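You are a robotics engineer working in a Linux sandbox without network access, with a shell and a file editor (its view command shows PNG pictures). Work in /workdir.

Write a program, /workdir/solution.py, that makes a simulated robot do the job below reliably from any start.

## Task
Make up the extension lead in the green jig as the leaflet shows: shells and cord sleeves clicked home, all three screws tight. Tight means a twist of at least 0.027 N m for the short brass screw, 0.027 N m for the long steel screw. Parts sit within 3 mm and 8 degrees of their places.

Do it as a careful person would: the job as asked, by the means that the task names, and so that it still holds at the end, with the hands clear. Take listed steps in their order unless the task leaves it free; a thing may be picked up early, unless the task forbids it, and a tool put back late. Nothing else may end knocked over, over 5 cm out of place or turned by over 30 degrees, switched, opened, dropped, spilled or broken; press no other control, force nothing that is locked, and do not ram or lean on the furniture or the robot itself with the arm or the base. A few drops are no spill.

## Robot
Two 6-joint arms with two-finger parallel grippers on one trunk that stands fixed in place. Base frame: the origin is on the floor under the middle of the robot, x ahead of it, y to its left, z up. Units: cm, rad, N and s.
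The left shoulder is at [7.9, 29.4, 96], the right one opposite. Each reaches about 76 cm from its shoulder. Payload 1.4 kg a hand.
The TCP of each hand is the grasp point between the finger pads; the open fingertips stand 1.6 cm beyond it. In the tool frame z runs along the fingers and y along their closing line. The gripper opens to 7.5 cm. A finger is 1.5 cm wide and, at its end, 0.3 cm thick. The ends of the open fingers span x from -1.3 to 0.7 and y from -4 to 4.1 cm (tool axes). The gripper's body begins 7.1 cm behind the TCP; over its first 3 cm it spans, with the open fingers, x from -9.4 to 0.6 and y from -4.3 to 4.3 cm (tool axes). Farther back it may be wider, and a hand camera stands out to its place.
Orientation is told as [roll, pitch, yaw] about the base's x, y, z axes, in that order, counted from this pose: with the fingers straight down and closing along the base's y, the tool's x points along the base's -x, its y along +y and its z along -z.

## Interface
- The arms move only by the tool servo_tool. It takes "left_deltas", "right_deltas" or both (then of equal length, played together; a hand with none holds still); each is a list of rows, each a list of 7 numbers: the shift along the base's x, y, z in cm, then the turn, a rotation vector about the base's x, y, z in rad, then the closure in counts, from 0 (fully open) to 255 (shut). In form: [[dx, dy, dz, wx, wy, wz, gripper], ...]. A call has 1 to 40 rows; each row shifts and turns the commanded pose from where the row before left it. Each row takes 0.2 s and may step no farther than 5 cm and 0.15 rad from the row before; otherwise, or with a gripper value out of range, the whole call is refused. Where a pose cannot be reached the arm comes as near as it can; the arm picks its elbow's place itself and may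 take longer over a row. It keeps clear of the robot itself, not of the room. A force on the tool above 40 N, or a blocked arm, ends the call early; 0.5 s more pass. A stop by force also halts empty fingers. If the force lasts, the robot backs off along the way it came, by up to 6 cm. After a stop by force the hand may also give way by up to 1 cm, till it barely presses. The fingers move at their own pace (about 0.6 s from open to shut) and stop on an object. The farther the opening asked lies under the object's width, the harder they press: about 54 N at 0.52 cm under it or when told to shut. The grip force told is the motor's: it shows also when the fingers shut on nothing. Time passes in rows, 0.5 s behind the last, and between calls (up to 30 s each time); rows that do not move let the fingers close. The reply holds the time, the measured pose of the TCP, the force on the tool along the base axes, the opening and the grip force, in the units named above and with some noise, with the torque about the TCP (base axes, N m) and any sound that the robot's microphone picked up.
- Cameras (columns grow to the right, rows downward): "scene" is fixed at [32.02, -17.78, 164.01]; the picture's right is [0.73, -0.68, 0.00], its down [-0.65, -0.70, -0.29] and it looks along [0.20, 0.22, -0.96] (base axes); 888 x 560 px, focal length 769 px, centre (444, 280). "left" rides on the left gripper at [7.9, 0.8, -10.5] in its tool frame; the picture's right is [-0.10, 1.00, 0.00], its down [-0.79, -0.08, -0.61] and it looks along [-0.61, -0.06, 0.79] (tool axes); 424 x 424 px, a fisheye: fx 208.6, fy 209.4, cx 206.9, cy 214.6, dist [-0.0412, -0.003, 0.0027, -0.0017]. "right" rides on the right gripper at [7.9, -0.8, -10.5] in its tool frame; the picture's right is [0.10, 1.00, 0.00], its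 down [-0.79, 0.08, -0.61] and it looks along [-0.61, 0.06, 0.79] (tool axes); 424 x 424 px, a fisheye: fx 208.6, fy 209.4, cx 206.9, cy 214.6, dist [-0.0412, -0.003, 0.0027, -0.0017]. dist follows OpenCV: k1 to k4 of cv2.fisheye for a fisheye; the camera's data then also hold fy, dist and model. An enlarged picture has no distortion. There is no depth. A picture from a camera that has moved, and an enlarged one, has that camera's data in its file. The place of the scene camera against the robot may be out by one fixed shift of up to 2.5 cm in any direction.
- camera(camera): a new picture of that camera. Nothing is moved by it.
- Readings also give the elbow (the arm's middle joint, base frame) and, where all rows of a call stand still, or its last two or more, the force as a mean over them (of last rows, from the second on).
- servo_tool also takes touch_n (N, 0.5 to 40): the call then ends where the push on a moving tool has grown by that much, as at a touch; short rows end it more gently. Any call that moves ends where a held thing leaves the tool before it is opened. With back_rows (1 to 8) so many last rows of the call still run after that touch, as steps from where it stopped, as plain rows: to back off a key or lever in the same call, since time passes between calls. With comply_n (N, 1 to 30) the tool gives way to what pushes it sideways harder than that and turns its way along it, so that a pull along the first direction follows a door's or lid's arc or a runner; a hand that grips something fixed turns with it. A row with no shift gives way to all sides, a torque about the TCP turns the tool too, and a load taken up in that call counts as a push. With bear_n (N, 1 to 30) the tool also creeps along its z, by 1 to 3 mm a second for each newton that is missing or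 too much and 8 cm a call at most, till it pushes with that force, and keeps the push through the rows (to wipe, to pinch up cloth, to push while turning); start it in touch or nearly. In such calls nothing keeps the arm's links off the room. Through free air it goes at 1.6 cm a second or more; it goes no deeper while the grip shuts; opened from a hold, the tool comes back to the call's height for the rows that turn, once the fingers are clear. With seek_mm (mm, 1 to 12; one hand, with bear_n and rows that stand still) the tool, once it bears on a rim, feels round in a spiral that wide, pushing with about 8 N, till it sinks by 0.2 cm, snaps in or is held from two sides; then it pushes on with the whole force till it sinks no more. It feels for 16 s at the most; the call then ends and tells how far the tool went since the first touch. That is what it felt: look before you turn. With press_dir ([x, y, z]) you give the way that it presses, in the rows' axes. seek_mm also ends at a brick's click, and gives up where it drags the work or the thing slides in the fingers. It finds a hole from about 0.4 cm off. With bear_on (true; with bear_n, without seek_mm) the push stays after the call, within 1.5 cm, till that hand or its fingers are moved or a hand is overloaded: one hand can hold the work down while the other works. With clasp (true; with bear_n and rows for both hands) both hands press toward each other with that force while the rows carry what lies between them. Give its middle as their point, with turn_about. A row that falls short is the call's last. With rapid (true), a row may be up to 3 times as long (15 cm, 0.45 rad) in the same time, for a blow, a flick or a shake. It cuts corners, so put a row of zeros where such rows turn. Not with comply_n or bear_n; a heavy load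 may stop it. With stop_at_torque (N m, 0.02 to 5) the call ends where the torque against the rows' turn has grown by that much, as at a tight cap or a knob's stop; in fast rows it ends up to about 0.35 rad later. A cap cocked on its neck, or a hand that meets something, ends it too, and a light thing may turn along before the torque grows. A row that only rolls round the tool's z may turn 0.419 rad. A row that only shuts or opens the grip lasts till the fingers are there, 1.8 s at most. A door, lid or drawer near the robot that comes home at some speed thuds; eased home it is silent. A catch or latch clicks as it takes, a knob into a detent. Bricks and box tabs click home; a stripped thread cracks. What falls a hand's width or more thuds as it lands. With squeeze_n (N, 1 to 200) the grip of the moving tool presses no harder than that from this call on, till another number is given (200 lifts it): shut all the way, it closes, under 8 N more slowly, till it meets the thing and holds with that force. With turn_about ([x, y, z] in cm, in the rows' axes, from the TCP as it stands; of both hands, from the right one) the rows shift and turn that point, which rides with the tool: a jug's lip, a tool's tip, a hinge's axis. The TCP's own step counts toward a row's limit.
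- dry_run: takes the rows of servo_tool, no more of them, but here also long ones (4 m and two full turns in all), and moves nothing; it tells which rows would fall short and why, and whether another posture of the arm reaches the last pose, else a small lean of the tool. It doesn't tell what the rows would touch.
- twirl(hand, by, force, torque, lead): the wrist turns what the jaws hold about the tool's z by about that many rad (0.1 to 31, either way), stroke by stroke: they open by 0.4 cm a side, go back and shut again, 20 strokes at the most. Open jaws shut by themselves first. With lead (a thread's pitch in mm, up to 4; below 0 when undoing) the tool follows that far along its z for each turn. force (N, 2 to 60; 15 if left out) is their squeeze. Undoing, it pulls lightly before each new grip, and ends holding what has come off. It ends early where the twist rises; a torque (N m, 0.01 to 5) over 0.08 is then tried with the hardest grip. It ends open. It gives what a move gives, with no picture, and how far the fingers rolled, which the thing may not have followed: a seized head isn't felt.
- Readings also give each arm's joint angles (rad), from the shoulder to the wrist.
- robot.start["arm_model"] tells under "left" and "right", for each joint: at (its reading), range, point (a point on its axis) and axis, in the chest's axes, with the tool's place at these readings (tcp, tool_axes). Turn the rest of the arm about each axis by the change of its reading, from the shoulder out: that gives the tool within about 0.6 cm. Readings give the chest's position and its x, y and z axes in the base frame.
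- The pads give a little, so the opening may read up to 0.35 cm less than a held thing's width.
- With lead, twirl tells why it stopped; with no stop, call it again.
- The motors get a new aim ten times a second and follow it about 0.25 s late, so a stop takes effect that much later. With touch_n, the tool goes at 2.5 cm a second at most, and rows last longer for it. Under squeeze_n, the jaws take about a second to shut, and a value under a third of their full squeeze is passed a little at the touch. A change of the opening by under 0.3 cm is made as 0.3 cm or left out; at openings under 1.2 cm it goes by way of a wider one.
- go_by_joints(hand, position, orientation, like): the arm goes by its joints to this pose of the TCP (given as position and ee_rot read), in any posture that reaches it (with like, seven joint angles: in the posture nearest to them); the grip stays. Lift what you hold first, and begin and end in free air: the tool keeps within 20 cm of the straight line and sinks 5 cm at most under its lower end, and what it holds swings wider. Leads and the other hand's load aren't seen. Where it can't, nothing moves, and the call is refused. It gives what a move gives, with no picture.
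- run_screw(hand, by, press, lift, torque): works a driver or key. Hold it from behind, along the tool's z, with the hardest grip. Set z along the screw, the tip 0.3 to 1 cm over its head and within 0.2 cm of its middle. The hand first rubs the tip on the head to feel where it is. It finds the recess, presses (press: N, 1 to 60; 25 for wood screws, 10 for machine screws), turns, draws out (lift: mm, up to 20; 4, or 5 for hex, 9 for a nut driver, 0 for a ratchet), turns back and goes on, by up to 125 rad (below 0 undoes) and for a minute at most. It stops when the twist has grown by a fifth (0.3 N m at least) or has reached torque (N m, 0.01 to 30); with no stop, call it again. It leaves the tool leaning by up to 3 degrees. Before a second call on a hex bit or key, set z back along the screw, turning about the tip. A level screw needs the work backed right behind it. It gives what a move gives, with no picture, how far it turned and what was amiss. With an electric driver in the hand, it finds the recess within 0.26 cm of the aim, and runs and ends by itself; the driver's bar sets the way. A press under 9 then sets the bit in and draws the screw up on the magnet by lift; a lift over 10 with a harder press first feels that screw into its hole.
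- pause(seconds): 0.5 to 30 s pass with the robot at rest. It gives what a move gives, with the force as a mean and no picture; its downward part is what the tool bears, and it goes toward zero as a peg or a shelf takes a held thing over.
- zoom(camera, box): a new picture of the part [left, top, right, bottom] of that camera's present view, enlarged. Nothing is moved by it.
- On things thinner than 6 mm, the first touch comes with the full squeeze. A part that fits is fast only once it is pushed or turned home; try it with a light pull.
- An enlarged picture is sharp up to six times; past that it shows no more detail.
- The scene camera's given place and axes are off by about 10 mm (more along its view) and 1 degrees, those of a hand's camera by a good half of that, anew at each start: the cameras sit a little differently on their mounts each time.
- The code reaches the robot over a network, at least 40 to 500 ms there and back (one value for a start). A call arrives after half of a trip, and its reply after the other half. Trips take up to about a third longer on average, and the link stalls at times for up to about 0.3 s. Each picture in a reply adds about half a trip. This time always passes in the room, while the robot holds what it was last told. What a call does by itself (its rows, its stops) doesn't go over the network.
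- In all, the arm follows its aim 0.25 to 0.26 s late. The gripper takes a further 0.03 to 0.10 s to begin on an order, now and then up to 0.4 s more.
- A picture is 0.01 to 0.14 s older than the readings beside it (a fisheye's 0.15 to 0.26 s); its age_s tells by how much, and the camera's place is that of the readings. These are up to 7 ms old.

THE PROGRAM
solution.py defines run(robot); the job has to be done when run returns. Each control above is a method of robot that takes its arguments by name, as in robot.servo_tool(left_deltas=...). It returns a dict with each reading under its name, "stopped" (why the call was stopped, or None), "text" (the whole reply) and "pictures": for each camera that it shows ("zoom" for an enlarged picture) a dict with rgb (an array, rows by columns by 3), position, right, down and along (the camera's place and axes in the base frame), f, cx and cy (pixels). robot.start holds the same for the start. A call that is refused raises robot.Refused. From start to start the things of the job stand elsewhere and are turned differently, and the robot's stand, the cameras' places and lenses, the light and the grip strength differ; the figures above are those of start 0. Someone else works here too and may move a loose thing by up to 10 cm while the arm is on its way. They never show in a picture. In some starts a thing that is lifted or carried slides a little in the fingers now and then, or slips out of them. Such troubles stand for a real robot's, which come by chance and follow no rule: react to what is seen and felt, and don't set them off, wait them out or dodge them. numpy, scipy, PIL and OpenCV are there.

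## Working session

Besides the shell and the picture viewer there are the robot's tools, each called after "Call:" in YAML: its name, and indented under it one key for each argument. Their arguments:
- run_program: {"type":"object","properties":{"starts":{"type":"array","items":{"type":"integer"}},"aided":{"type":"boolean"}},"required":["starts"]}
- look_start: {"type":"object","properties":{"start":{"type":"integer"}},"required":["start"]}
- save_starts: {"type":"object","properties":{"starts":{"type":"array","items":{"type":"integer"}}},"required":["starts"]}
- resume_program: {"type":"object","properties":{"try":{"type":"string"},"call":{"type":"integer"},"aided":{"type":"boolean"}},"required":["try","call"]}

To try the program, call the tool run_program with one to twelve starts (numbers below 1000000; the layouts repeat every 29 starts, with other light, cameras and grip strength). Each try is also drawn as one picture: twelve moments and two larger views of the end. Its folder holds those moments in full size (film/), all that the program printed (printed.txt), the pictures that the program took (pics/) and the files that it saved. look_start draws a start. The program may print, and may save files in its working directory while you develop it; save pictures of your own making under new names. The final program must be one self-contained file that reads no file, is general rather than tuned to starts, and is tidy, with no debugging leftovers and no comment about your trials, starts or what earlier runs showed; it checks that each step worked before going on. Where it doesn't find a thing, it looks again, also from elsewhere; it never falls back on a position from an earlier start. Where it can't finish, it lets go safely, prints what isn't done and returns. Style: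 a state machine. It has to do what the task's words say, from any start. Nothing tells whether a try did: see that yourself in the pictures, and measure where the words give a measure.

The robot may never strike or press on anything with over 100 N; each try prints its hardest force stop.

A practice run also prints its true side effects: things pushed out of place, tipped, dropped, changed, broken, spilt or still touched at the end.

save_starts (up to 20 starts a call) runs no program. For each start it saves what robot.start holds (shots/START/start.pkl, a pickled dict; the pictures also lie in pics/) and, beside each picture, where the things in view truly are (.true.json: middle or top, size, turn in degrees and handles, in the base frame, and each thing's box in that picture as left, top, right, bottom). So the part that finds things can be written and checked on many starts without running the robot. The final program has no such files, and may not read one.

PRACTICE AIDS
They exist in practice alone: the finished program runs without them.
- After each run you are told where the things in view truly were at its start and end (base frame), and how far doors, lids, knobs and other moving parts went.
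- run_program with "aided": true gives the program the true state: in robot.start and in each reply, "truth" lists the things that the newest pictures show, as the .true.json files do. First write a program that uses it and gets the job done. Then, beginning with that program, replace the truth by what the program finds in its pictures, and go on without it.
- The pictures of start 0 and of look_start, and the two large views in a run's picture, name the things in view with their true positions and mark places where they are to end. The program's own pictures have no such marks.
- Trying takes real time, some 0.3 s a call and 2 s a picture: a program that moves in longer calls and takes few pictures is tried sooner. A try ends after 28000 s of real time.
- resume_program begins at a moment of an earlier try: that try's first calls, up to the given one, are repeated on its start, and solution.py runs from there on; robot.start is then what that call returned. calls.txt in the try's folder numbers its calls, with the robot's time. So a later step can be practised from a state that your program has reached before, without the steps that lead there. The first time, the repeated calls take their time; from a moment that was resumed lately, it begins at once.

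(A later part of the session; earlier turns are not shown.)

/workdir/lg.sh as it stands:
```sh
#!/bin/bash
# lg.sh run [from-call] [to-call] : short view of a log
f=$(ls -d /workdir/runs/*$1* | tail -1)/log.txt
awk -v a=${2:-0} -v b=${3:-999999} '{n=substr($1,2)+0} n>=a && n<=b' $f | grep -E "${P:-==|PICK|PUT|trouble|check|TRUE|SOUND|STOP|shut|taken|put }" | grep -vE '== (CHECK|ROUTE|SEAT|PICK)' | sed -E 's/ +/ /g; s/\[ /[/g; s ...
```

```bash
cd /workdir; P="." ./lg.sh 088_start128 3625 3716 | cut -c1-200 | tail -22; awk '$1>=3655 && $1<=3722' runs/088_start128/trace.txt | cut -c1-170; cat src/arm.py
```

```text
[3630] put (array([-0.038, 0.523, -4.191]), array([0.028, 0.002, -0. ])) [0.207 0.578 1.011]
[3642] look #373 l 0.49/0.59 u2=15 board:0.56/1398(65) jig:0.47/577(21) screwdriver:0.55/1229(58) f:0.73/183(21) f:0.47/65(4) | s:-0.01,0.01,0.00,0.0,
[3657] put (array([0.111, 0.58 , -4.27 ]), array([0.036, -0.005, 0.001])) [0.103 0.908 -0.382]
[3665] look #374 l 0.50/0.60 u2=15 board:0.56/1369(64) jig:0.50/583(24) screwdriver:0.56/1233(61) f:0.74/187(22) f:0.47/64(4) | s:0.01,0.00,0.00,-0.0,
[3715] put (array([3.331, -0.099, -5.059]), array([0.007, -0.002, 0.001])) [1.397 -1.636 1.361]
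3655 l n2  cmd  -0.02  -0.02  -0.05 | got   0.02  -0.06   0.01 | lag  -0.05  -0.19  -1.07 | F   0.1   1.0   1.4 | qlag  -0.01   0.26   0.59   0.89   1.62  -0.09 | at -27.
3656 l n2  cmd  -0.03   0.01  -0.13 | got  -0.05  -0.02  -0.01 | lag  -0.03  -0.15  -1.19 | F   0.6  -0.5   1.4 | qlag  -0.05   0.31   0.53   0.99   1.91   0.06 | at -27.
3657 l n4  cmd  -0.00   0.00   1.37 | got  -0.01  -0.26   0.08 | lag  -0.03   0.11   0.10 | F   0.1   0.9  -0.4 | qlag  -0.03  -0.80   0.88  -1.07   0.99   0.46 | at -27.
3658 l n4  cmd   0.00  -0.00   1.10 | got   0.02   0.01   0.86 | lag  -0.05   0.09   0.34 | F  -0.5   0.2   0.5 | qlag   0.00  -0.92   0.79  -0.94   0.65   0.30 | at -27.
3659 l n3  cmd   0.05   0.27  -0.45 | got  -0.07   0.39  -0.03 | lag   0.08  -0.03  -0.07 | F  -0.3  -0.0   0.1 | qlag  -0.08   0.10   0.31  -1.03  -0.18   0.00 | at -28.
3660 l n3  cmd   0.14  -0.09  -0.40 | got   0.08   0.01  -0.49 | lag   0.13  -0.12   0.01 | F   0.3   0.1  -0.2 | qlag  -0.12  -0.08   0.76  -1.57  -0.49   0.42 | at -27.
3661 l n2  cmd   0.02  -0.07   0.03 | got   0.04  -0.14   0.02 | lag   0.12  -0.05   0.02 | F  -0.2  -0.9  -0.1 | qlag  -0.10   0.20   0.39  -1.53  -0.74   0.54 | at -27.
3662 l n2  cmd   0.00   0.02   0.01 | got   0.09   0.02   0.09 | lag   0.03  -0.05  -0.06 | F  -1.9   2.3  -0.4 | qlag  -0.03  -0.11   0.92  -1.92  -0.26   0.76 | at -27.
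3663 l n2  cmd  -0.04   0.01  -0.05 | got  -0.10   0.03  -0.10 | lag   0.09  -0.08  -0.01 | F   0.8  -0.1  -0.2 | qlag  -0.09  -0.20   0.96  -1.87  -0.24   0.73 | at -27.
3666 l n2  cmd  -0.02   0.09  -0.04 | got  -0.16  -0.03  -0.30 | lag   0.18   0.05   0.29 | F   0.0   1.6   0.7 | qlag  -0.24  -1.00   2.14  -4.18   0.18   2.30 | at -27.
3667 l n2  cmd   0.14   0.13   0.22 | got   0.00  -0.00  -0.00 | lag   0.31   0.19   0.51 | F  -0.6   0.8   0.4 | qlag  -0.45  -1.79   3.48  -6.79   0.72   4.21 | at -27.
3668 l n2  cmd   0.14   0.13   0.22 | got   0.04  -0.00   0.03 | lag   0.41   0.32   0.70 | F  -1.0   1.6   0.0 | qlag  -0.60  -2.06   3.84  -7.99   0.95   5.26 | at -27.
3669 l n2  cmd   0.11   0.12   0.20 | got  -0.02   0.02   0.04 | lag   0.54   0.42   0.87 | F   0.5  -0.1  -0.1 | qlag  -0.79  -2.51   4.70  -9.97   1.26   6.60 | at -27.
3670 l n2  cmd   0.13   0.10   0.16 | got   0.00  -0.00   0.01 | lag   0.67   0.52   1.02 | F  -0.3  -0.1   0.4 | qlag  -0.98  -2.92   5.54 -11.95   1.57   7.96 | at -27.
3671 l n2  cmd   0.13   0.10   0.16 | got   0.01   0.10   0.03 | lag   0.79   0.51   1.15 | F   0.8   0.2   1.0 | qlag  -1.13  -3.26   6.61 -14.14   1.49   9.60 | at -27.
3672 l n2  cmd   0.07   0.01   0.10 | got  -0.16   0.03   0.07 | lag   1.02   0.49   1.18 | F   0.7  -1.9   0.4 | qlag  -1.42  -3.57   7.77 -16.56   1.64  11.27 | at -28.
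3673 l n2  cmd   0.27  -0.03   0.07 | got   0.12  -0.06  -0.02 | lag   1.17   0.53   1.27 | F  -0.7   0.1  -1.2 | qlag  -1.62  -3.74   8.65 -18.94   1.67  12.95 | at -28.
3674 l n2  cmd   0.11   0.02  -0.03 | got   0.00   0.01   0.01 | lag   1.28   0.54   1.22 | F  -1.3   1.1   0.1 | qlag  -1.77  -3.77   9.43 -21.02   1.74  14.32 | at -28.
3675 l n2  cmd   0.11   0.02  -0.03 | got  -0.06   0.10   0.06 | lag   1.45   0.45   1.14 | F   0.1  -0.8  -0.7 | qlag  -1.98  -3.90  10.46 -23.06   1.91  15.57 | at -28.
3676 l n2  cmd   0.15  -0.05  -0.04 | got   0.00   0.01   0.01 | lag   1.60   0.39   1.09 | F   0.5  -0.7   1.1 | qlag  -2.17  -4.00  11.36 -25.04   2.03  16.79 | at -28.
3677 l n2  cmd   0.15  -0.06  -0.04 | got   0.02  -0.01  -0.01 | lag   1.73   0.33   1.06 | F  -0.1   0.9  -0.5 | qlag  -2.34  -4.09  12.12 -26.71   2.19  17.95 | at -28.
3678 l n2  cmd   0.14  -0.05  -0.04 | got   0.02  -0.08  -0.08 | lag   1.85   0.36   1.11 | F  -0.7   1.5   0.6 | qlag  -2.52  -4.13  12.65 -28.36   2.36  19.18 | at -28.
3679 l n2  cmd   0.13  -0.00  -0.04 | got   0.00   0.00   0.00 | lag   1.98   0.36   1.07 | F   0.1   0.0  -0.3 | qlag  -2.69  -4.13  13.20 -29.86   2.54  20.23 | at -28.
3680 l n2  cmd   0.13  -0.00  -0.04 | got   0.02  -0.04  -0.01 | lag   2.09   0.39   1.05 | F   1.0  -3.7   0.9 | qlag  -2.86  -4.06  13.44 -30.82   2.80  21.24 | at -28.
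3681 l n2  cmd   0.12   0.03  -0.04 | got   0.04   0.01   0.06 | lag   2.16   0.41   0.95 | F  -0.8   0.6  -0.6 | qlag  -2.99  -4.04  14.19 -32.73   2.96  22.68 | at -27.
3682 l n2  cmd   0.09   0.03  -0.04 | got  -0.00   0.01   0.01 | lag   2.25   0.43   0.91 | F   0.1  -0.5  -0.7 | qlag  -3.13  -3.90  14.45 -33.76   3.12  23.62 | at -27.
3683 l n2  cmd   0.09   0.02  -0.04 | got   0.04   0.07   0.22 | lag   2.31   0.37   0.65 | F  -0.4   1.5   0.0 | qlag  -3.24  -4.04  15.74 -36.14   3.63  25.05 | at -27.
3684 l n2  cmd   0.07  -0.03  -0.04 | got  -0.01  -0.01  -0.03 | lag   2.38   0.35   0.64 | F  -0.7  -0.0   0.4 | qlag  -3.39  -4.22  16.53 -37.66   4.03  26.20 | at -27.
3685 l n2  cmd   0.08  -0.03  -0.04 | got  -0.00   0.00   0.00 | lag   2.46   0.32   0.60 | F   0.3  -0.4   0.2 | qlag  -3.54  -4.23  17.02 -38.75   4.39  27.03 | at -27.
3686 l n2  cmd   0.08  -0.03  -0.04 | got  -0.03   0.00  -0.01 | lag   2.57   0.29   0.57 | F   0.3  -0.1  -0.5 | qlag  -3.71  -4.35  17.69 -40.03   4.72  28.03 | at -28.
3687 l n2  cmd   0.10  -0.03  -0.04 | got  -0.01  -0.12  -0.17 | lag   2.68   0.38   0.70 | F  -0.6   0.6   0.0 | qlag  -3.89  -4.38  18.00 -41.51   4.90  29.01 | at -28.
3688 l n2  cmd   0.11   0.04  -0.03 | got   0.00  -0.00   0.00 | lag   2.79   0.42   0.67 | F   0.2   0.7  -0.5 | qlag  -4.07  -4.23  18.43 -43.20   5.22  30.05 | at -28.
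3689 l n2  cmd   0.11   0.04  -0.03 | got   0.03  -0.01  -0.00 | lag   2.86   0.47   0.64 | F  -0.8  -0.9   1.1 | qlag  -4.21  -4.03  18.73 -44.71   5.54  30.98 | at -27.
3690 l n2  cmd   0.09   0.05  -0.03 | got   0.00   0.01   0.00 | lag   2.95   0.51   0.60 | F   0.2   0.2  -0.6 | qlag  -4.37  -3.87  19.11 -46.29   5.86  31.95 | at -27.
3691 l n2  cmd   0.09   0.04  -0.02 | got   0.00  -0.00   0.01 | lag   3.04   0.55   0.57 | F  -0.3   1.4   0.2 | qlag  -4.54  -3.81  19.76 -48.30   6.24  33.21 | at -27.
3692 l n2  cmd   0.09   0.05  -0.02 | got  -0.05   0.14   0.08 | lag   3.17   0.46   0.47 | F   0.1   1.0   0.3 | qlag  -4.75  -3.71  20.13 -48.94   6.73  34.00 | at -28.
3693 l n2  cmd   0.12  -0.03  -0.04 | got   0.04   0.03  -0.02 | lag   3.25   0.40   0.44 | F  -0.9   0.8  -0.4 | qlag  -4.89  -3.74  20.44 -49.42   7.09  34.12 | at -27.
3694 l n2  cmd   0.10  -0.07  -0.04 | got  -0.03  -0.00   0.02 | lag   3.38   0.33   0.38 | F  -0.7   0.8  -0.4 | qlag  -5.08  -3.78  21.00 -50.49   7.40  34.76 | at -28.
3695 l n2  cmd   0.12  -0.06  -0.04 | got  -0.00  -0.29  -0.30 | lag   3.50   0.55   0.64 | F   1.2  -0.1  -0.1 | qlag  -5.29  -3.68  20.64 -51.36   7.61  35.49 | at -28.
3696 l n2  cmd   0.12   0.12  -0.02 | got   0.09   0.08   0.03 | lag   3.53   0.59   0.59 | F   0.5  -0.3  -0.7 | qlag  -5.37  -3.47  20.84 -52.42   7.87  36.16 | at -27.
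3697 l n2  cmd   0.06   0.08  -0.02 | got  -0.04   0.10   0.15 | lag   3.62   0.57   0.42 | F   0.1  -0.8  -0.3 | qlag  -5.52  -3.26  21.29 -53.74   8.24  37.00 | at -27.
3698 l n2  cmd   0.09   0.01  -0.04 | got   0.00   0.00   0.00 | lag   3.71   0.57   0.39 | F  -0.3  -0.1   0.5 | qlag  -5.68  -3.16  21.58 -54.68   8.58  37.65 | at -27.
3699 l n2  cmd   0.09   0.01  -0.04 | got   0.00   0.00   0.00 | lag   3.80   0.58   0.35 | F   1.2  -0.3  -0.1 | qlag  -5.84  -3.07  21.85 -55.60   8.93  38.28 | at -27.
3700 l n2  cmd   0.09   0.02  -0.04 | got   0.01  -0.00  -0.00 | lag   3.87   0.60   0.31 | F  -0.0  -0.2  -0.5 | qlag  -5.99  -2.95  22.07 -56.45   9.27  38.87 | at -27.
3701 l n2  cmd   0.08   0.02  -0.04 | got   0.00   0.00   0.00 | lag   3.95   0.62   0.28 | F  -0.8  -0.9   0.1 | qlag  -6.14  -2.84  22.29 -57.31   9.61  39.46 | at -27.
3702 l n2  cmd   0.08   0.02  -0.03 | got  -0.00   0.00  -0.01 | lag   4.03   0.63   0.26 | F  -0.1   0.2  -0.5 | qlag  -6.28  -2.65  22.23 -57.64   9.89  39.76 | at -27.
3703 l n2  cmd   0.08   0.01  -0.03 | got  -0.06   0.04   0.05 | lag   4.17   0.60   0.18 | F  -0.0  -1.1  -0.7 | qlag  -6.50  -2.69  22.97 -59.19  10.22  40.99 | at -28.
3704 l n2  cmd   0.12  -0.00  -0.03 | got   0.03  -0.00  -0.00 | lag   4.25   0.60   0.15 | F   0.8  -0.1  -0.4 | qlag  -6.68  -2.61  23.25 -60.02  10.64  41.66 | at -28.
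3705 l n2  cmd   0.10  -0.01  -0.03 | got   0.00   0.00   0.00 | lag   4.35   0.58   0.12 | F  -0.1  -0.6   0.5 | qlag  -6.87  -2.56  23.60 -60.94  11.06  42.40 | at -28.
3706 l n2  cmd   0.10  -0.00  -0.03 | got  -0.10   0.04  -0.08 | lag   4.55   0.55   0.18 | F   0.5  -4.3   0.9 | qlag  -7.16  -2.56  23.81 -61.52  11.45  42.88 | at -28.
3707 l n2  cmd   0.17  -0.04  -0.03 | got   0.13   0.03   0.03 | lag   4.58   0.48   0.11 | F   1.0   0.3  -0.3 | qlag  -7.27  -2.52  24.08 -61.94  11.90  43.15 | at -27.
3708 l n2  cmd   0.09  -0.05  -0.04 | got   0.00  -0.01  -0.00 | lag   4.67   0.44   0.07 | F   0.9   0.9   0.1 | qlag  -7.44  -2.61  24.69 -63.07  12.27  43.93 | at -27.
3709 l n2  cmd   0.08  -0.04  -0.04 | got   0.00   0.00   0.00 | lag   4.75   0.40   0.04 | F   0.1   0.6  -0.2 | qlag  -7.60  -2.58  25.06 -63.85  12.64  44.45 | at -27.
3710 l n2  cmd   0.08  -0.04  -0.04 | got   0.02  -0.07  -0.14 | lag   4.80   0.42   0.14 | F  -0.1   0.3  -0.2 | qlag  -7.75  -2.59  25.13 -64.31  13.01  44.82 | at -27.
3711 l n2  cmd   0.07  -0.00  -0.06 | got  -0.00  -0.04  -0.05 | lag   4.87   0.46   0.13 | F  -0.4   0.4  -0.3 | qlag  -7.90  -2.48  25.18 -64.75  13.38  45.32 | at -27.
3712 l n2  cmd   0.07   0.03  -0.06 | got   0.00   0.00   0.00 | lag   4.94   0.49   0.07 | F  -0.9   1.0   0.0 | qlag  -8.05  -2.33  25.30 -65.37  13.75  45.80 | at -27.
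3713 l n2  cmd   0.07   0.03  -0.05 | got  -0.00   0.00   0.00 | lag   5.01   0.51   0.02 | F  -0.6   0.7  -0.3 | qlag  -8.19  -2.08  25.13 -65.49  14.05  45.96 | at -27.
3714 l n2  cmd   0.07   0.02  -0.05 | got   0.03  -0.00   0.00 | lag   5.04   0.53  -0.03 | F  -0.4   0.2   0.7 | qlag  -8.29  -2.00  25.29 -66.06  14.43  46.32 | at -27.
3715 l n9  cmd  -3.66   0.27   0.94 | got  -3.34   0.16   0.77 | lag   4.72   0.64   0.15 | F   1.4  -1.6   1.4 | qlag  -7.42  -5.31  31.59 -75.41  11.13  52.36 | at -31.
3716 l n4  cmd   0.00  -0.00   1.10 | got   0.00  -0.10   0.17 | lag   4.72   0.73   1.07 | F   1.0  -0.1   0.4 | qlag  -7.44  -6.91  32.16 -75.16  11.03  52.21 | at -31.
3717 l n4  cmd  -0.01   0.13   0.91 | got  -0.03   0.23   1.10 | lag   4.75   0.64   0.89 | F   0.5   0.2  -0.2 | qlag  -7.43  -7.60  33.44 -75.79  11.07  52.45 | at -31.
3718 r n20 cmd  31.20 -20.60  -0.55 | got  30.90 -20.24  -0.70 | lag   0.21  -0.28   0.25 | F  -0.2   1.6   0.0 | qlag  -0.23  -0.54  -0.03   0.70  -0.09   0.77 | at  17.
3719 r n2  cmd   0.00   0.00   0.00 | got   0.00  -0.01  -0.00 | lag   0.21  -0.27   0.25 | F  -0.2   0.4   0.3 | qlag  -0.23  -0.52  -0.05   0.70  -0.09   0.77 | at  17.
3720 l n25 cmd  16.38 -17.70  -2.22 | got  16.20 -17.64  -1.75 | lag   0.18  -0.06  -0.47 | F   0.2   2.2  -0.2 | qlag  -0.25  -0.28   2.22  -3.60   0.34   1.57 | at -15.
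3721 r n19 cmd -25.65   6.93  -2.61 | got -25.27   6.68  -2.53 | lag  -0.17  -0.02   0.17 | F   0.4  -0.1   0.3 | qlag   0.22  -0.11  -0.14  -0.18   0.10   0.48 | at  -7.
from hand import *

# ---------------------------------------------------------------- one arm

STIFFNESS = np.array([80.0, 80.0, 80.0, 11.0, 11.0, 11.0])
JOINT_OFFSET = np.radians([1.0, 1.0, 1.0, 2.0, 2.3, 3.0])
TOOL_OFFSET = np.array([0.15, 0.15, 0.15, 0.006, 0.006, 0.0])
JOINT_SLOP = np.radians([0.09, 0.07, 0.09, 0.14, 0.14, 0.18])
PARKED = np.array([0.0, 0.0, 1.9, 1.0, 0.0, 0.0])
FISHEYE_F, FISHEYE_K1 = 209.0, -0.043
UP = np.array([0, 0, 1.0])
HAND_BALLS = [(-TCP_OFFSET, 0, -13, 2.8), (-TCP_OFFSET, 0, -9, 4.0), (8.5, 0, -11.8, 1.2), (2.4, 0, -12, 1.2)]
FINGER_BALLS = [(0, 0, 0.6), (-3, 0.7, -2.1), (-9, 2, -6.3), (-4.4, 2, -6), (0, 2, -6)]


class Stuck(Exception):
    """A step could not be done as it was meant."""


class Lost(Stuck):
    """A part is not where it was thought to be."""


class Crowded(Stuck):
    """The robot held one arm back from the other."""


class Askew(Stuck):
    """A tool has to be taken anew."""


class Grip:
    """The hand's pose on a part, the part's width there, how awkward the grip is, and whether the part may turn in it."""

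    def __init__(self, T, width, cost=0.0, rough=False):
        self.T, self.width, self.cost, self.rough = T, width, cost, rough


def between(A, B, t):
    return pose(rot(t * rotvec(B[:3, :3] @ A[:3, :3].T)) @ A[:3, :3], A[:3, 3] + t * (B[:3, 3] - A[:3, 3]))


def raised(T, z):
    return shift(0, 0, z) @ T


def apart(balls, others):
    """The room between two arms, apart from that between their fingers."""
    room = np.linalg.norm(balls[0][:, None] - others[0], axis=2) - balls[1][:, None] - others[1]
    room[-10:, -10:] = np.inf
    return room.min()


class Arm:
    """Keeps the command, the readings and a filter's estimate of where the hand truly is.

    The filter's state is the place of the arm's base on the board, that of the hand on the wrist,
    a fixed offset of each joint, and a slop of each joint that is forgotten as the arm moves.
    """

    def __init__(self, robot, side):
        self.robot, self.side = robot, side
        self.command = self.read = read_pose(side, robot.start)
        self.q = inverse(side, self.read)
        picture = robot.start["pictures"][side]
        self.told_mount = inv(self.read) @ camera_pose(picture)
        self.lens = (picture["f"], np.array([picture["cx"], picture["cy"]]))
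        self.base, self.tool, self.errors = np.eye(4), np.eye(4), np.zeros(12)
        self.P = np.diag(np.r_[np.zeros(6), TOOL_OFFSET, JOINT_OFFSET, JOINT_SLOP] ** 2)
        self.hand = Body(self.read, palm(side))
        self.camera = Body(self.told_mount, None, self.hand)
        self.housing = Body(np.eye(4), CAMERA_HOUSING, self.camera)
        self.fingers = [Body(np.eye(4), FINGERS[sign], self.hand) for sign in (1, -1)]
        self.opening, self.squeeze, self.held, self.cast = OPEN, None, None, np.zeros(2)
        self.meant_grip, self.shut_width, self.clicks = None, 0.0, 0
        self.take(robot.start)

    @property
    def bodies(self):
        return [self.hand, self.housing] + self.fingers

    @property
    def T(self):
        return self.hand.T

    @property
    def lag(self):
        """How far the command lies from the reading (board axes)."""
        return self.base[:3, :3] @ (self.command - self.read)[:3, 3]

    @property
    def emptied(self):
        return self.held is not None and self.opening == 0 and self.width < 0.6 * self.shut_width + 0.02

    def present_grip(self):
        return Grip(inv(self.held.T), self.meant_grip.width)

    def take_over(self, part, grip, off, spread):
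        """Count the part as held, with a grip that the hand missed by a small motion; shutting takes out some of that."""
        self.held, self.meant_grip, self.shut_width = part, grip, self.width
        part.parent, part.T = self.hand, inv(grip.T @ motion(off * (1, 0, 1, 0.5, 1, 0)))
        part.doubt(spread, self.T @ shift(0, 0, TIP_Z), anew=True)

    def solids(self, T, opening=None, loaded=False):
        """The hand's solids, and with it its load's, each with its pose if the hand is at T."""
        half = (self.width if opening is None else opening) / 2
        found = [(T @ shift(0, sign * half, 0), FINGERS[sign]) for sign in (1, -1)]
        found += [(T, self.hand.solid), (T @ self.camera.T, CAMERA_HOUSING)]
        return found + ([(T @ self.held.T, self.held.solid)] if loaded and self.held is not None else [])

    # ---- estimate

    def take(self, reply):
        self.width, self.grip_force = reply[self.side + "_grip_width"], reply[self.side + "_grip_force"]
        force = reply.get(self.side + "_mean force", reply[self.side + "_ft_force"])
        self.force = self.base[:3, :3] @ force
        self.torque = self.base[:3, :3] @ reply[self.side + "_torque"]
        for body, sign in zip(self.fingers, (1, -1)):
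            body.T = shift(0, sign * self.width / 2, 0)
        self.moved_to(read_pose(self.side, reply))

    def moved_to(self, read):
        q = inverse(self.side, read)
        step = np.abs(q - self.q)
        kept = np.r_[np.ones(18), np.exp(-step.max() / 0.25 - 0.15 * np.minimum(step / 0.004, 1))]
        self.errors[6:] *= kept[18:]
        self.P = self.P * np.outer(kept, kept) + np.diag(np.r_[np.zeros(18), JOINT_SLOP ** 2 * (1 - kept[18:] ** 2)])
        self.read, self.q = read, q
        self.predict()

    def predict(self):
        q = self.q + self.errors[:6] + self.errors[6:]
        T = forward(self.side, q) @ self.tool
        joints = adjoint(pose(T[:3, :3].T)) @ jacobian(self.side, q, T[:3, 3])
        self.rates = np.hstack([adjoint(inv(T)), np.eye(6), joints, joints])
        self.hand.T = self.predicted = self.base @ T
        self.hand.cov = self.predicted_cov = self.rates @ self.P @ self.rates.T + 1e-9 * np.eye(6)

    def learn(self):
        """Take over into the filter what a fit has made of the hand's pose."""
        gain = self.P @ self.rates.T @ np.linalg.inv(self.predicted_cov)
        fitted = self.hand.T
        self.P = self.P - gain @ (self.predicted_cov - self.hand.cov) @ gain.T
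        for _ in range(2):
            change = gain @ twist(inv(self.predicted) @ fitted)
            self.base, self.tool = self.base @ motion(change[:6]), self.tool @ motion(change[6:12])
            self.errors = self.errors + change[12:]
            self.predict()

    def loosen(self):
        """Allow for more slop in the joints, in a posture unlike those that the filter has learnt from."""
        self.P[18:, 18:] += np.diag(4 * JOINT_SLOP) ** 2
        self.predict()

    def move_fingers(self, change):
        """The fingers lie by this change (tool axes) from where the camera was thought to have them."""
        self.tool, self.camera.T = self.tool @ change, inv(change) @ self.camera.T
        self.predict()

    def joints_for(self, T):
        """The joint readings at which the hand would be at T; they are past a limit if it cannot be."""
        q = inverse(self.side, inv(self.base) @ T @ inv(self.tool))
        return q if q[2] < Q_LOW[2] else q - self.errors[:6] - self.errors[6:]

    def pose_at(self, q):
        return self.base @ forward(self.side, q + self.errors[:6] + self.errors[6:]) @ self.tool

    # ---- pictures

    def picture(self, point, radius):
        """An enlarged picture of a ball of that radius round the point."""
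        p = apply(inv(self.camera.world), point)
        off = np.arctan2(np.hypot(p[0], p[1]), p[2])
        f, centre = self.lens
        middle = centre + f * off * (1 + FISHEYE_K1 * off ** 2) * p[:2] / max(np.hypot(p[0], p[1]), 1e-6)
        half = int(np.clip(f * np.arctan(radius / np.linalg.norm(p)), 35, 150))
        u, v = (int(c) for c in np.clip(middle, 25 + half, 399 - half))
        picture = self.robot.zoom(camera=self.side, box=[u - half, v - half, u + half, v + half])["pictures"]["zoom"]
        self.moved_to(camera_pose(picture) @ inv(self.told_mount))
        lens = Body(np.eye(4), None, self.camera).doubt((0.01, 0.01, 0.005 * np.linalg.norm(p), 0.001, 0.001, 0.001))
        return Shot(picture, lens, self.cast)

    def balls(self, q, opening=None):
        """Middles (robot's frame) and radii of balls round the arm; the last ten are round the fingers."""
        T, points, axes = chain(self.side, q)
        half = (self.width if opening is None else opening) / 2
        tool = np.array(HAND_BALLS + [(x, sign * (y + half), z, 1.0) for sign in (1, -1) for x, y, z in FINGER_BALLS])
        links = [np.linspace(points[1], points[2], 6, endpoint=False), np.linspace(points[2], points[3], 7)]
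        middles = links + [points[4] + np.outer((0, 3.4, 6.8), axes[4]), apply(T, tool[:, :3])]
        return np.vstack(middles), np.r_[[5.0] * 7, [4.6] * 5, 5.0, [3.9] * 3, tool[:, 3]]

    # ---- motion

    def row(self, T):
        """The row that takes the command to T, as nearly as its rounded numbers can."""
        step = np.round(T[:3, 3] - self.command[:3, 3], 2)
        turn = np.round(rotvec(T[:3, :3] @ self.command[:3, :3].T), 3)
        self.command = pose(rot(turn) @ self.command[:3, :3], self.command[:3, 3] + step)
        return [float(v) for v in (*step, *turn, 255 * (1 - self.opening / OPEN))]

    def send(self, commands, **options):
        """Play commanded poses (base frame), one a row; None stands still. Tells why it was stopped, if it was."""
        if self.squeeze is not None:
            options["squeeze_n"], self.squeeze = self.squeeze, None
        for k in range(0, len(commands), 40):
            rows = [self.row(self.command if T is None else T) for T in commands[k:k + 40]]
            self.reply = self.robot.servo_tool(**{self.side + "_deltas": rows}, **options)
            self.take(self.reply)
            heard = " ".join(line for line in self.reply["text"].splitlines() if line.startswith("heard"))
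            self.clicks += heard.count("snap") + heard.count("click") - heard.count("pop")
            crowded = "meet the other arm" in self.reply["text"]
            if self.reply["stopped"] or crowded:
                self.command = self.read
            if self.emptied:
                raise Lost("the %s has slipped out" % self.held.kind)
            if crowded:
                raise Crowded("the arms are in each other's way")
            if self.reply["stopped"]:
                return self.reply["stopped"]
        return None

    def follow(self, postures, speed=1.0):
        """Go through joint postures, easing in and out."""
        lag = twist(inv(self.read) @ self.command)
        if np.linalg.norm(lag[:3]) > 1.6 or np.linalg.norm(lag[3:]) > 0.045:
            self.command = self.read
        knots = np.array([inverse(self.side, self.command), *postures])
        fine = np.vstack([np.linspace(a, b, 12, endpoint=False) for a, b in zip(knots[:-1], knots[1:])] + [knots[-1:]])
        poses = [forward(self.side, q) for q in fine]
        steps = [twist(inv(A) @ B) for A, B in zip(poses[:-1], poses[1:])]
        elbow = np.abs(np.diff(fine[:, 2])) / np.clip(0.2 * (fine[1:, 2] - FORE_BEND), 0.03, 0.16)
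        cost = np.r_[0, np.cumsum([max(np.linalg.norm(s[:3]) / 2.6, np.linalg.norm(s[3:]) / 0.105, e, 1e-6) for s, e in zip(steps, elbow)])]
        count = int(cost[-1] / speed) + 4
        pace = np.minimum(np.minimum(np.arange(count) + 1, count - np.arange(count)), 3)
        times = np.cumsum(pace) / pace.sum() * cost[-1]
        path = np.array([np.interp(times, cost, column) for column in fine.T]).T
        return self.send([forward(self.side, q) for q in path] + [None] * 2)

    def glide(self, change, step=0.25, rest=1, **options):
        """Move the command in a straight line by a change of pose told on the board."""
        end = forward(self.side, inverse(self.side, inv(self.base) @ change @ self.base @ self.command))
        s = twist(inv(self.command) @ end)
        count = int(max(np.linalg.norm(s[:3]) / step, np.linalg.norm(s[3:]) / min(0.1, step / 8))) + 1
        return self.send([between(self.command, end, (k + 1) / count) for k in range(count)] + [None] * rest, **options)

    def miss(self, T, point):
        """How far the hand's point (tool axes) and its turn are from where the pose T has them."""
        return apply(T, point) - apply(self.T, point), rotvec(T[:3, :3] @ self.T[:3, :3].T)

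    def nudge(self, offset, turn=(0, 0, 0), point=(0, 0, TIP_Z), **options):
        pivot = apply(self.T, point)
        return self.glide(pose(rot(turn), pivot + offset) @ pose(None, -pivot), **options)

    def settle(self, T, point=(0, 0, TIP_Z), within=(0.04, 0.04, 0.08), angle=0.012, tries=8):
        """Correct by the readings till the point is that near (board axes) to where T has it."""
        lag = self.lag
        for k in range(tries + 1):
            offset, turn = self.miss(T, point)
            if (np.abs(offset) < within).all() and np.linalg.norm(turn) < angle:
                return True
            if np.linalg.norm(self.lag - lag) > 3:
                raise Stuck("the %s hand is held up" % self.side)
            if k < tries:
                gain = 0.9 if np.linalg.norm(offset) > 0.25 else 0.65
                self.nudge(gain * offset, 0.7 * turn, point, step=0.3)
        return False

    def lower(self, T, point=(0, 0, TIP_Z), within=0.07, step=0.3):
        """Go down to T in short steps, keeping the point over its place; tells how far the command went on after a touch."""
        idle = 0.0
        for _ in range(20 + int(-5 * self.miss(T, point)[0][2])):
            offset, turn = self.miss(T, point)
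            if offset[2] > -0.06 or idle > 1.3:
                break
            sink = min(0.03 - offset[2] + 0.5 * idle, step) * np.clip(2.2 - np.linalg.norm(offset[:2]) / within, 0.15, 1)
            self.nudge(np.r_[0.65 * offset[:2], -sink], 0.6 * turn, point, step=0.2)
            idle = max(0, idle + sink - 2 * max(self.miss(T, point)[0][2] - offset[2], -0.05))
        return idle

    def set_on(self, T, point=(0, 0, TIP_Z), within=0.07):
        """Go down to T or to a touch, and take the load off the hand there."""
        lag = self.lag
        idle = self.lower(T, point, within)
        if idle > 0.3:
            aside = (self.lag - lag) * (1, 1, 0)
            self.nudge(idle * UP - aside * (1 - 0.3 / max(np.linalg.norm(aside), 0.3)), step=0.5)

    def rise(self, height, point=(0, 0, TIP_Z), way=UP):
        """Go straight up, or another way, till the readings show about that distance gained."""
        T = shift(*height * way) @ self.T
        for _ in range(5):
            offset, _ = self.miss(T, point)
            if offset @ way < 0.3:
                break
            self.nudge(0.6 * offset + (0.4 * offset @ way + 0.5) * way, point=point, step=0.4)

    def roll(self, angle, step=0.14, rest=1, **options):
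        """Turn the last joint alone."""
        return self.lead(np.array([0, 0, 0, 0, 0, angle]), int(abs(angle) / step) + 1, rest, **options)

    def grip(self, opening, squeeze=None):
        self.opening, self.squeeze = float(np.clip(opening, 0, OPEN)), squeeze
        self.send([None] * 2)

    def give(self, force, point):
        """By how much each soft joint has to be led on for the hand's point to press with that force (board axes)."""
        J = jacobian(self.side, self.q, apply(self.read, point))[:3]
        return J.T @ (self.base[:3, :3].T @ force) / 100 / STIFFNESS

    def lead(self, change, count=8, rest=1, **options):
        """Move the command evenly by a change of the joint angles."""
        start = inverse(self.side, self.command)
        path = [forward(self.side, start + change * (k + 1) / count) for k in range(count)]
        return self.send(path + [None] * rest, **options)
```

```bash
cd /workdir; P="." ./lg.sh 088_start128 3560 3632 | cut -c1-200 | tail -22; awk '$1>=3598 && $1<=3656' runs/088_start128/trace.txt | cut -c1-230 | sed -E 's/ +/ /g'; cat src/kin.py | sed -n 1,136p | grep -n "Q_LOW\|Q_HIGH\|def slack" -A1 | head -30; grep -n "^def strain" -A16 src/*.py
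```

```text
[3575] put (array([0.106, 0.237, -4.256]), array([0.014, -0.004, 0.002])) [-0.479 3.502 0.075]
[3583] look #371 l 0.49/0.58 u2=20 board:0.55/1367(63) jig:0.48/565(21) screwdriver:0.54/1237(57) f:0.77/177(23) f:0.48/69(5) | s:-0.03,0.01,0.01,0.0,
[3604] put (array([-0.038, 0.322, -4.195]), array([0.019, 0.004, -0.004])) [-0.69 1.597 0.336]
[3613] look #372 l 0.48/0.58 u2=17 board:0.55/1364(63) jig:0.48/568(21) screwdriver:0.53/1244(56) f:0.72/179(21) f:0.47/68(4) | s:0.01,0.00,-0.01,0.0,
[3630] put (array([-0.038, 0.523, -4.191]), array([0.028, 0.002, -0. ])) [0.207 0.578 1.011]
3598 l n2 cmd -0.00 -0.07 -0.16 | got 0.03 -0.05 -0.00 | lag 0.02 -0.21 -1.18 | F 0.9 -0.9 2.0 | qlag -0.05 0.47 1.21 -1.32 0.99 0.36 | at -27.84 6.62 11.36 w1.94 
3599 l n3 cmd -0.02 -0.03 -0.23 | got 0.02 0.02 0.05 | lag -0.02 -0.27 -1.45 | F -2.7 3.6 1.3 | qlag -0.01 0.61 1.20 -0.86 1.38 0.21 | at -27.82 6.65 11.40 w1.94 
3600 l n2 cmd -0.03 -0.06 -0.05 | got -0.06 -0.01 -0.06 | lag 0.01 -0.32 -1.45 | F 0.7 0.5 2.4 | qlag -0.05 0.34 1.33 -0.31 1.82 0.12 | at -27.88 6.64 11.35 w1.94 
3601 l n2 cmd 0.01 -0.05 -0.05 | got -0.07 -0.04 0.01 | lag 0.08 -0.33 -1.50 | F 0.0 1.2 2.2 | qlag -0.15 0.25 1.40 -0.07 2.10 0.59 | at -27.95 6.60 11.36 w1.94 
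3602 l n2 cmd 0.05 -0.03 -0.06 | got 0.09 -0.12 -0.04 | lag 0.04 -0.25 -1.52 | F 0.0 -1.0 2.1 | qlag -0.13 0.19 1.63 -0.85 2.19 1.04 | at -27.86 6.47 11.32 w1.94 
3603 l n3 cmd -0.00 0.06 -0.30 | got -0.01 0.05 0.01 | lag 0.05 -0.24 -1.83 | F 0.0 1.2 2.6 | qlag -0.15 0.47 1.50 -0.93 2.56 0.70 | at -27.87 6.53 11.33 w1.94 
3604 l n4 cmd -0.00 0.00 1.30 | got 0.01 -0.21 0.06 | lag 0.04 -0.02 -0.60 | F -0.7 1.6 0.3 | qlag -0.13 -0.36 0.43 0.69 2.16 0.03 | at -27.86 6.31 11.40 w1.94 
3605 l n4 cmd 0.00 -0.00 1.10 | got -0.02 -0.24 0.18 | lag 0.06 0.22 0.32 | F -0.1 0.3 1.1 | qlag -0.13 -0.73 0.10 -0.42 0.97 0.15 | at -27.89 6.04 11.60 w1.94 
3606 l n4 cmd 0.09 0.29 0.88 | got 0.07 0.23 0.72 | lag 0.08 0.28 0.48 | F 0.4 -0.3 -0.0 | qlag -0.13 -0.47 -0.40 -0.23 0.48 0.27 | at -27.82 6.28 12.31 w1.94 
3607 l n3 cmd -0.03 0.19 -0.42 | got -0.07 0.43 0.31 | lag 0.11 0.04 -0.26 | F -0.4 -1.2 0.8 | qlag -0.11 0.33 0.49 -1.86 -0.42 0.62 | at -27.89 6.73 12.60 w1.94 
3608 l n4 cmd 0.03 -0.22 -0.71 | got 0.10 -0.15 -0.94 | lag 0.04 -0.03 -0.02 | F -1.1 -2.2 1.4 | qlag -0.03 0.11 0.44 -1.32 -0.58 0.28 | at -27.79 6.58 11.65 w1.94 
3609 l n2 cmd -0.07 -0.07 0.10 | got -0.14 -0.08 0.10 | lag 0.12 -0.01 -0.03 | F 1.0 -0.9 -0.5 | qlag -0.10 0.15 0.66 -2.01 -0.86 0.92 | at -27.92 6.49 11.76 w1.94 
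3610 l n2 cmd 0.02 -0.00 0.03 | got 0.02 0.06 -0.00 | lag 0.12 -0.07 0.01 | F -0.4 0.9 -1.0 | qlag -0.10 0.21 0.16 -0.72 -0.69 0.26 | at -27.90 6.56 11.75 w1.94 
3611 l n2 cmd 0.02 -0.05 0.04 | got -0.02 -0.11 0.06 | lag 0.16 -0.00 -0.01 | F 0.1 -2.0 0.5 | qlag -0.15 0.28 0.05 -0.90 -0.63 0.43 | at -27.92 6.45 11.81 w1.94 
3614 l n2 cmd -0.10 0.10 -0.06 | got -0.13 0.07 -0.32 | lag 0.07 0.11 0.28 | F 0.7 0.1 -0.1 | qlag -0.10 -0.60 0.96 -2.12 -0.04 1.08 | at -27.87 6.40 11.45 w1.92 
3615 l n2 cmd 0.03 0.05 0.23 | got -0.02 0.01 0.03 | lag 0.12 0.15 0.48 | F 0.0 1.3 -0.6 | qlag -0.17 -1.16 1.45 -2.65 0.35 1.44 | at -27.90 6.42 11.47 w1.92 
3616 l n2 cmd 0.05 0.03 0.21 | got 0.05 0.07 0.13 | lag 0.12 0.11 0.56 | F -0.6 0.3 -1.2 | qlag -0.16 -1.01 0.86 -1.60 0.28 0.48 | at -27.86 6.50 11.59 w1.92 
3617 l n3 cmd 0.02 -0.03 -0.30 | got 0.04 -0.01 -0.13 | lag 0.10 0.09 0.39 | F -0.6 0.4 -0.2 | qlag -0.13 -0.61 0.28 -0.70 0.28 -0.14 | at -27.83 6.50 11.46 w1.92 
3618 l n3 cmd -0.00 -0.03 -0.30 | got -0.04 0.05 0.28 | lag 0.14 0.01 -0.19 | F 0.7 -0.4 -0.0 | qlag -0.17 -0.10 0.76 -1.71 0.28 0.48 | at -27.87 6.55 11.75 w1.92 
3619 l n2 cmd 0.02 -0.06 -0.05 | got 0.04 0.00 -0.02 | lag 0.12 -0.05 -0.22 | F 0.0 0.9 -0.2 | qlag -0.14 -0.09 0.79 -1.35 0.19 0.58 | at -27.84 6.56 11.72 w1.92 
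3620 l n2 cmd 0.00 -0.06 -0.05 | got -0.01 -0.04 -0.10 | lag 0.13 -0.08 -0.18 | F -0.2 0.6 0.3 | qlag -0.14 -0.08 0.82 -1.40 -0.03 0.71 | at -27.85 6.51 11.63 w1.92 
3621 l n2 cmd 0.01 -0.04 -0.18 | got 0.04 0.01 -0.10 | lag 0.10 -0.12 -0.26 | F -0.8 -1.3 0.5 | qlag -0.10 -0.05 1.10 -1.89 -0.14 0.63 | at -27.81 6.52 11.53 w1.92 
3622 l n3 cmd -0.02 -0.04 -0.30 | got -0.04 -0.04 -0.14 | lag 0.12 -0.12 -0.41 | F -0.2 -0.3 0.1 | qlag -0.12 0.32 0.83 -1.91 -0.28 0.49 | at -27.86 6.48 11.39 w1.92 
3623 l n3 cmd 0.01 -0.02 -0.30 | got -0.01 0.09 0.01 | lag 0.14 -0.22 -0.72 | F -0.5 -0.0 1.0 | qlag -0.13 0.74 0.37 -0.72 -0.14 -0.07 | at -27.87 6.58 11.40 w1.92 
3624 l n2 cmd 0.02 -0.07 -0.06 | got 0.02 -0.11 -0.03 | lag 0.14 -0.19 -0.75 | F 0.8 -0.8 0.9 | qlag -0.14 0.53 0.82 -1.32 0.05 0.71 | at -27.84 6.46 11.37 w1.92 
3625 l n3 cmd 0.01 -0.00 -0.30 | got 0.04 0.03 -0.04 | lag 0.10 -0.22 -1.01 | F -1.1 -1.0 1.9 | qlag -0.12 0.57 1.21 -1.80 0.38 0.85 | at -27.80 6.49 11.34 w1.92 
3626 l n3 cmd -0.02 -0.02 -0.21 | got -0.04 0.01 0.01 | lag 0.12 -0.26 -1.23 | F 1.3 -1.4 1.8 | qlag -0.14 0.70 1.29 -1.80 0.58 0.89 | at -27.85 6.51 11.35 w1.92 
3627 l n3 cmd 0.01 -0.03 -0.23 | got 0.02 -0.01 0.01 | lag 0.11 -0.28 -1.47 | F -0.3 1.1 2.6 | qlag -0.16 0.75 0.88 -0.24 1.41 0.24 | at -27.83 6.52 11.35 w1.92 
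3628 l n2 cmd -0.01 -0.04 -0.06 | got 0.01 0.00 0.00 | lag 0.09 -0.33 -1.53 | F -0.7 1.8 2.0 | qlag -0.16 0.64 0.50 1.35 2.03 -0.46 | at -27.82 6.52 11.35 w1.92 
3629 l n2 cmd -0.02 -0.04 -0.06 | got 0.02 -0.11 -0.00 | lag 0.06 -0.26 -1.58 | F -0.5 -0.1 1.8 | qlag -0.15 0.60 0.61 0.97 2.28 -0.07 | at -27.81 6.40 11.35 w1.92 
3630 l n4 cmd 0.01 0.06 1.35 | got -0.05 -0.19 0.02 | lag 0.11 -0.01 -0.25 | F 0.2 0.6 1.0 | qlag -0.20 -0.56 0.52 0.24 1.58 -0.02 | at -27.86 6.19 11.39 w1.92 
3631 l n4 cmd 0.00 -0.00 1.10 | got 0.09 -0.22 0.19 | lag 0.03 0.21 0.66 | F 0.4 -3.9 0.3 | qlag -0.08 -1.04 0.38 -0.84 0.51 0.26 | at -27.77 5.94 11.60 w1.92 
3632 l n4 cmd 0.02 0.26 0.87 | got -0.06 0.23 0.90 | lag 0.10 0.24 0.62 | F 0.1 -0.2 0.6 | qlag -0.16 -0.87 0.15 -0.81 0.49 0.39 | at -27.83 6.19 12.50 w1.92 
3633 l n4 cmd -0.05 0.28 -0.59 | got -0.16 0.54 0.13 | lag 0.21 -0.02 -0.10 | F 1.3 -4.4 0.3 | qlag -0.22 0.16 0.38 -1.34 -0.31 0.44 | at -27.99 6.76 12.59 w1.92 
3634 l n4 cmd 0.11 -0.22 -0.70 | got 0.13 -0.15 -0.65 | lag 0.20 -0.10 -0.16 | F -0.4 -0.3 0.1 | qlag -0.18 0.38 0.15 -0.78 -0.59 0.36 | at -27.86 6.61 11.94 w1.92 
3635 l n2 cmd -0.03 -0.05 -0.08 | got -0.01 -0.12 -0.25 | lag 0.18 -0.03 0.02 | F -0.0 -1.0 0.7 | qlag -0.18 0.00 0.63 -1.69 -0.54 0.90 | at -27.87 6.49 11.70 w1.92 
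3636 l n2 cmd -0.02 0.01 0.07 | got -0.02 -0.02 0.01 | lag 0.18 -0.00 0.08 | F -0.0 -0.9 -0.9 | qlag -0.18 -0.08 0.81 -2.23 -0.63 1.16 | at -27.88 6.47 11.71 w1.92 
3637 l n2 cmd 0.00 0.02 0.06 | got 0.05 0.14 -0.03 | lag 0.13 -0.12 0.18 | F -0.1 1.1 -0.8 | qlag -0.10 -0.15 0.64 -1.29 -0.76 0.43 | at -27.84 6.61 11.67 w1.92 
3638 l n2 cmd -0.03 -0.06 0.09 | got -0.02 -0.13 -0.05 | lag 0.12 -0.05 0.32 | F 0.5 -1.3 0.2 | qlag -0.10 -0.29 0.48 -1.11 -0.63 0.37 | at -27.85 6.48 11.63 w1.92 
3639 l n2 cmd -0.01 0.02 0.12 | got -0.03 -0.02 -0.00 | lag 0.14 -0.01 0.44 | F 0.6 0.6 0.1 | qlag -0.13 -0.34 0.29 -0.93 -0.65 0.25 | at -27.88 6.45 11.63 w1.92 
3640 l n2 cmd 0.00 0.03 0.12 | got 0.02 -0.01 0.01 | lag 0.12 0.03 0.55 | F -0.5 -0.1 -0.7 | qlag -0.11 -0.41 0.20 -0.92 -0.67 0.18 | at -27.86 6.44 11.64 w1.92 
3643 l n3 cmd -0.23 0.22 0.10 | got -0.21 0.22 0.04 | lag 0.04 0.10 0.61 | F -0.5 0.0 0.1 | qlag -0.06 -0.98 1.26 -2.61 -0.27 1.32 | at -27.95 6.55 11.64 w1.92 
3644 l n2 cmd -0.00 0.01 0.05 | got -0.01 0.06 0.15 | lag 0.05 0.05 0.51 | F -1.0 1.5 0.2 | qlag -0.06 -0.83 0.76 -1.42 0.05 0.25 | at -27.98 6.64 11.78 w1.92 
3645 l n2 cmd 0.04 -0.07 -0.05 | got 0.02 -0.04 -0.10 | lag 0.07 0.02 0.55 | F 0.1 -0.2 0.7 | qlag -0.08 -0.88 0.70 -1.11 0.04 -0.03 | at -27.97 6.60 11.68 w1.92 
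3646 l n3 cmd 0.02 -0.03 -0.30 | got 0.01 -0.06 -0.13 | lag 0.08 0.04 0.38 | F -1.1 0.1 0.2 | qlag -0.09 -0.57 0.45 -1.04 0.06 -0.20 | at -27.96 6.54 11.55 w1.92 
3647 l n3 cmd 0.01 -0.00 -0.30 | got 0.01 0.00 -0.01 | lag 0.08 0.03 0.09 | F -0.5 -1.1 -0.5 | qlag -0.09 -0.08 0.10 -0.69 0.02 -0.28 | at -27.96 6.55 11.54 w1.92 
3648 l n3 cmd -0.00 0.00 -0.30 | got -0.01 0.01 -0.02 | lag 0.09 0.03 -0.19 | F 0.4 -1.1 -0.7 | qlag -0.11 0.18 0.21 -1.01 0.14 0.06 | at -27.97 6.56 11.53 w1.92 
3649 l n3 cmd 0.01 -0.01 -0.30 | got 0.08 -0.02 -0.12 | lag 0.02 0.04 -0.37 | F -0.3 -0.7 0.9 | qlag -0.03 0.47 -0.11 -0.47 0.21 -0.08 | at -27.89 6.55 11.41 w1.92 
3650 l n3 cmd -0.04 0.00 -0.21 | got -0.04 0.05 -0.04 | lag 0.02 -0.01 -0.55 | F 0.9 -2.1 1.0 | qlag -0.03 0.66 -0.11 -0.37 0.19 -0.09 | at -27.93 6.60 11.37 w1.92 
3651 l n2 cmd -0.01 -0.03 -0.16 | got -0.04 0.01 -0.00 | lag 0.04 -0.04 -0.71 | F -0.2 -1.7 -0.4 | qlag -0.06 0.66 0.43 -1.34 0.20 0.49 | at -27.98 6.60 11.37 w1.92 
3652 l n3 cmd 0.01 -0.03 -0.22 | got -0.00 0.10 -0.03 | lag 0.05 -0.18 -0.90 | F -0.1 -0.6 0.9 | qlag -0.06 0.63 1.03 -1.84 0.18 0.82 | at -27.98 6.71 11.34 w1.92 
3653 l n2 cmd 0.02 -0.10 -0.04 | got 0.06 -0.05 0.06 | lag 0.02 -0.23 -1.00 | F -0.7 0.4 1.9 | qlag -0.04 0.46 0.62 0.25 0.97 -0.09 | at -27.92 6.69 11.40 w1.92 
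3654 l n2 cmd -0.02 -0.09 -0.06 | got 0.01 -0.09 -0.05 | lag -0.01 -0.23 -1.01 | F -0.2 0.4 1.2 | qlag -0.03 0.30 0.71 0.46 1.26 -0.09 | at -27.92 6.58 11.35 w1.92 
3655 l n2 cmd -0.02 -0.02 -0.05 | got 0.02 -0.06 0.01 | lag -0.05 -0.19 -1.07 | F 0.1 1.0 1.4 | qlag -0.01 0.26 0.59 0.89 1.62 -0.09 | at -27.90 6.52 11.37 w1.92 
3656 l n2 cmd -0.03 0.01 -0.13 | got -0.05 -0.02 -0.01 | lag -0.03 -0.15 -1.19 | F 0.6 -0.5 1.4 | qlag -0.05 0.31 0.53 0.99 1.91 0.06 | at -27.95 6.50 11.35 w1.92 
74:Q_LOW = np.array([-2.5, -1.5, 0.36, -1.536, -1.536, -2.059])
75:Q_HIGH = np.array([2.5, 2.05, 3.05, 1.536, 1.536, 2.059])
76-
--
124:def slack(q):
125-    """Distance (rad) of a posture from the nearest joint limit."""
126:    return float(min((q - Q_LOW).min(), (Q_HIGH - q).min()))
127-
src/handling.py:35:def strain(arm, *poses):
src/handling.py-36-    """A cost for coming near the arm's limits at these poses; infinite beyond them."""
src/handling.py-37-    cost = 0.0
src/handling.py-38-    for T in poses:
src/handling.py-39-        q = arm.joints_for(T)
src/handling.py-40-        if slack(q) < 0.04 or q[2] < 0.56:
src/handling.py-41-            return np.inf
src/handling.py-42-        cost = max(cost, 0.4 / np.sin(min(q[2] - FORE_BEND, 1.5)) - 0.4 + 3 * max(0, 0.12 - slack(q)) + 4 * max(0, 0.75 - q[2]))
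src/handling.py-43-    return cost
src/handling.py-44-
src/handling.py-45-
src/handling.py-46-class Handling(Finder):
src/handling.py-47-    def hold(self, arm, part, P, grip, drops=(0,), margins=MARGINS):
src/handling.py-48-        """The Hold for this grip on the part if it were at P (or so little above it), or None."""
src/handling.py-49-        if grip.T[:3, 2] @ P[2, :3] > -0.4 or strain(arm, P @ grip.T, raised(P @ grip.T, HOVER)) == np.inf:
src/handling.py-50-            return None
src/handling.py-51-        things = self.obstacles(part)
```

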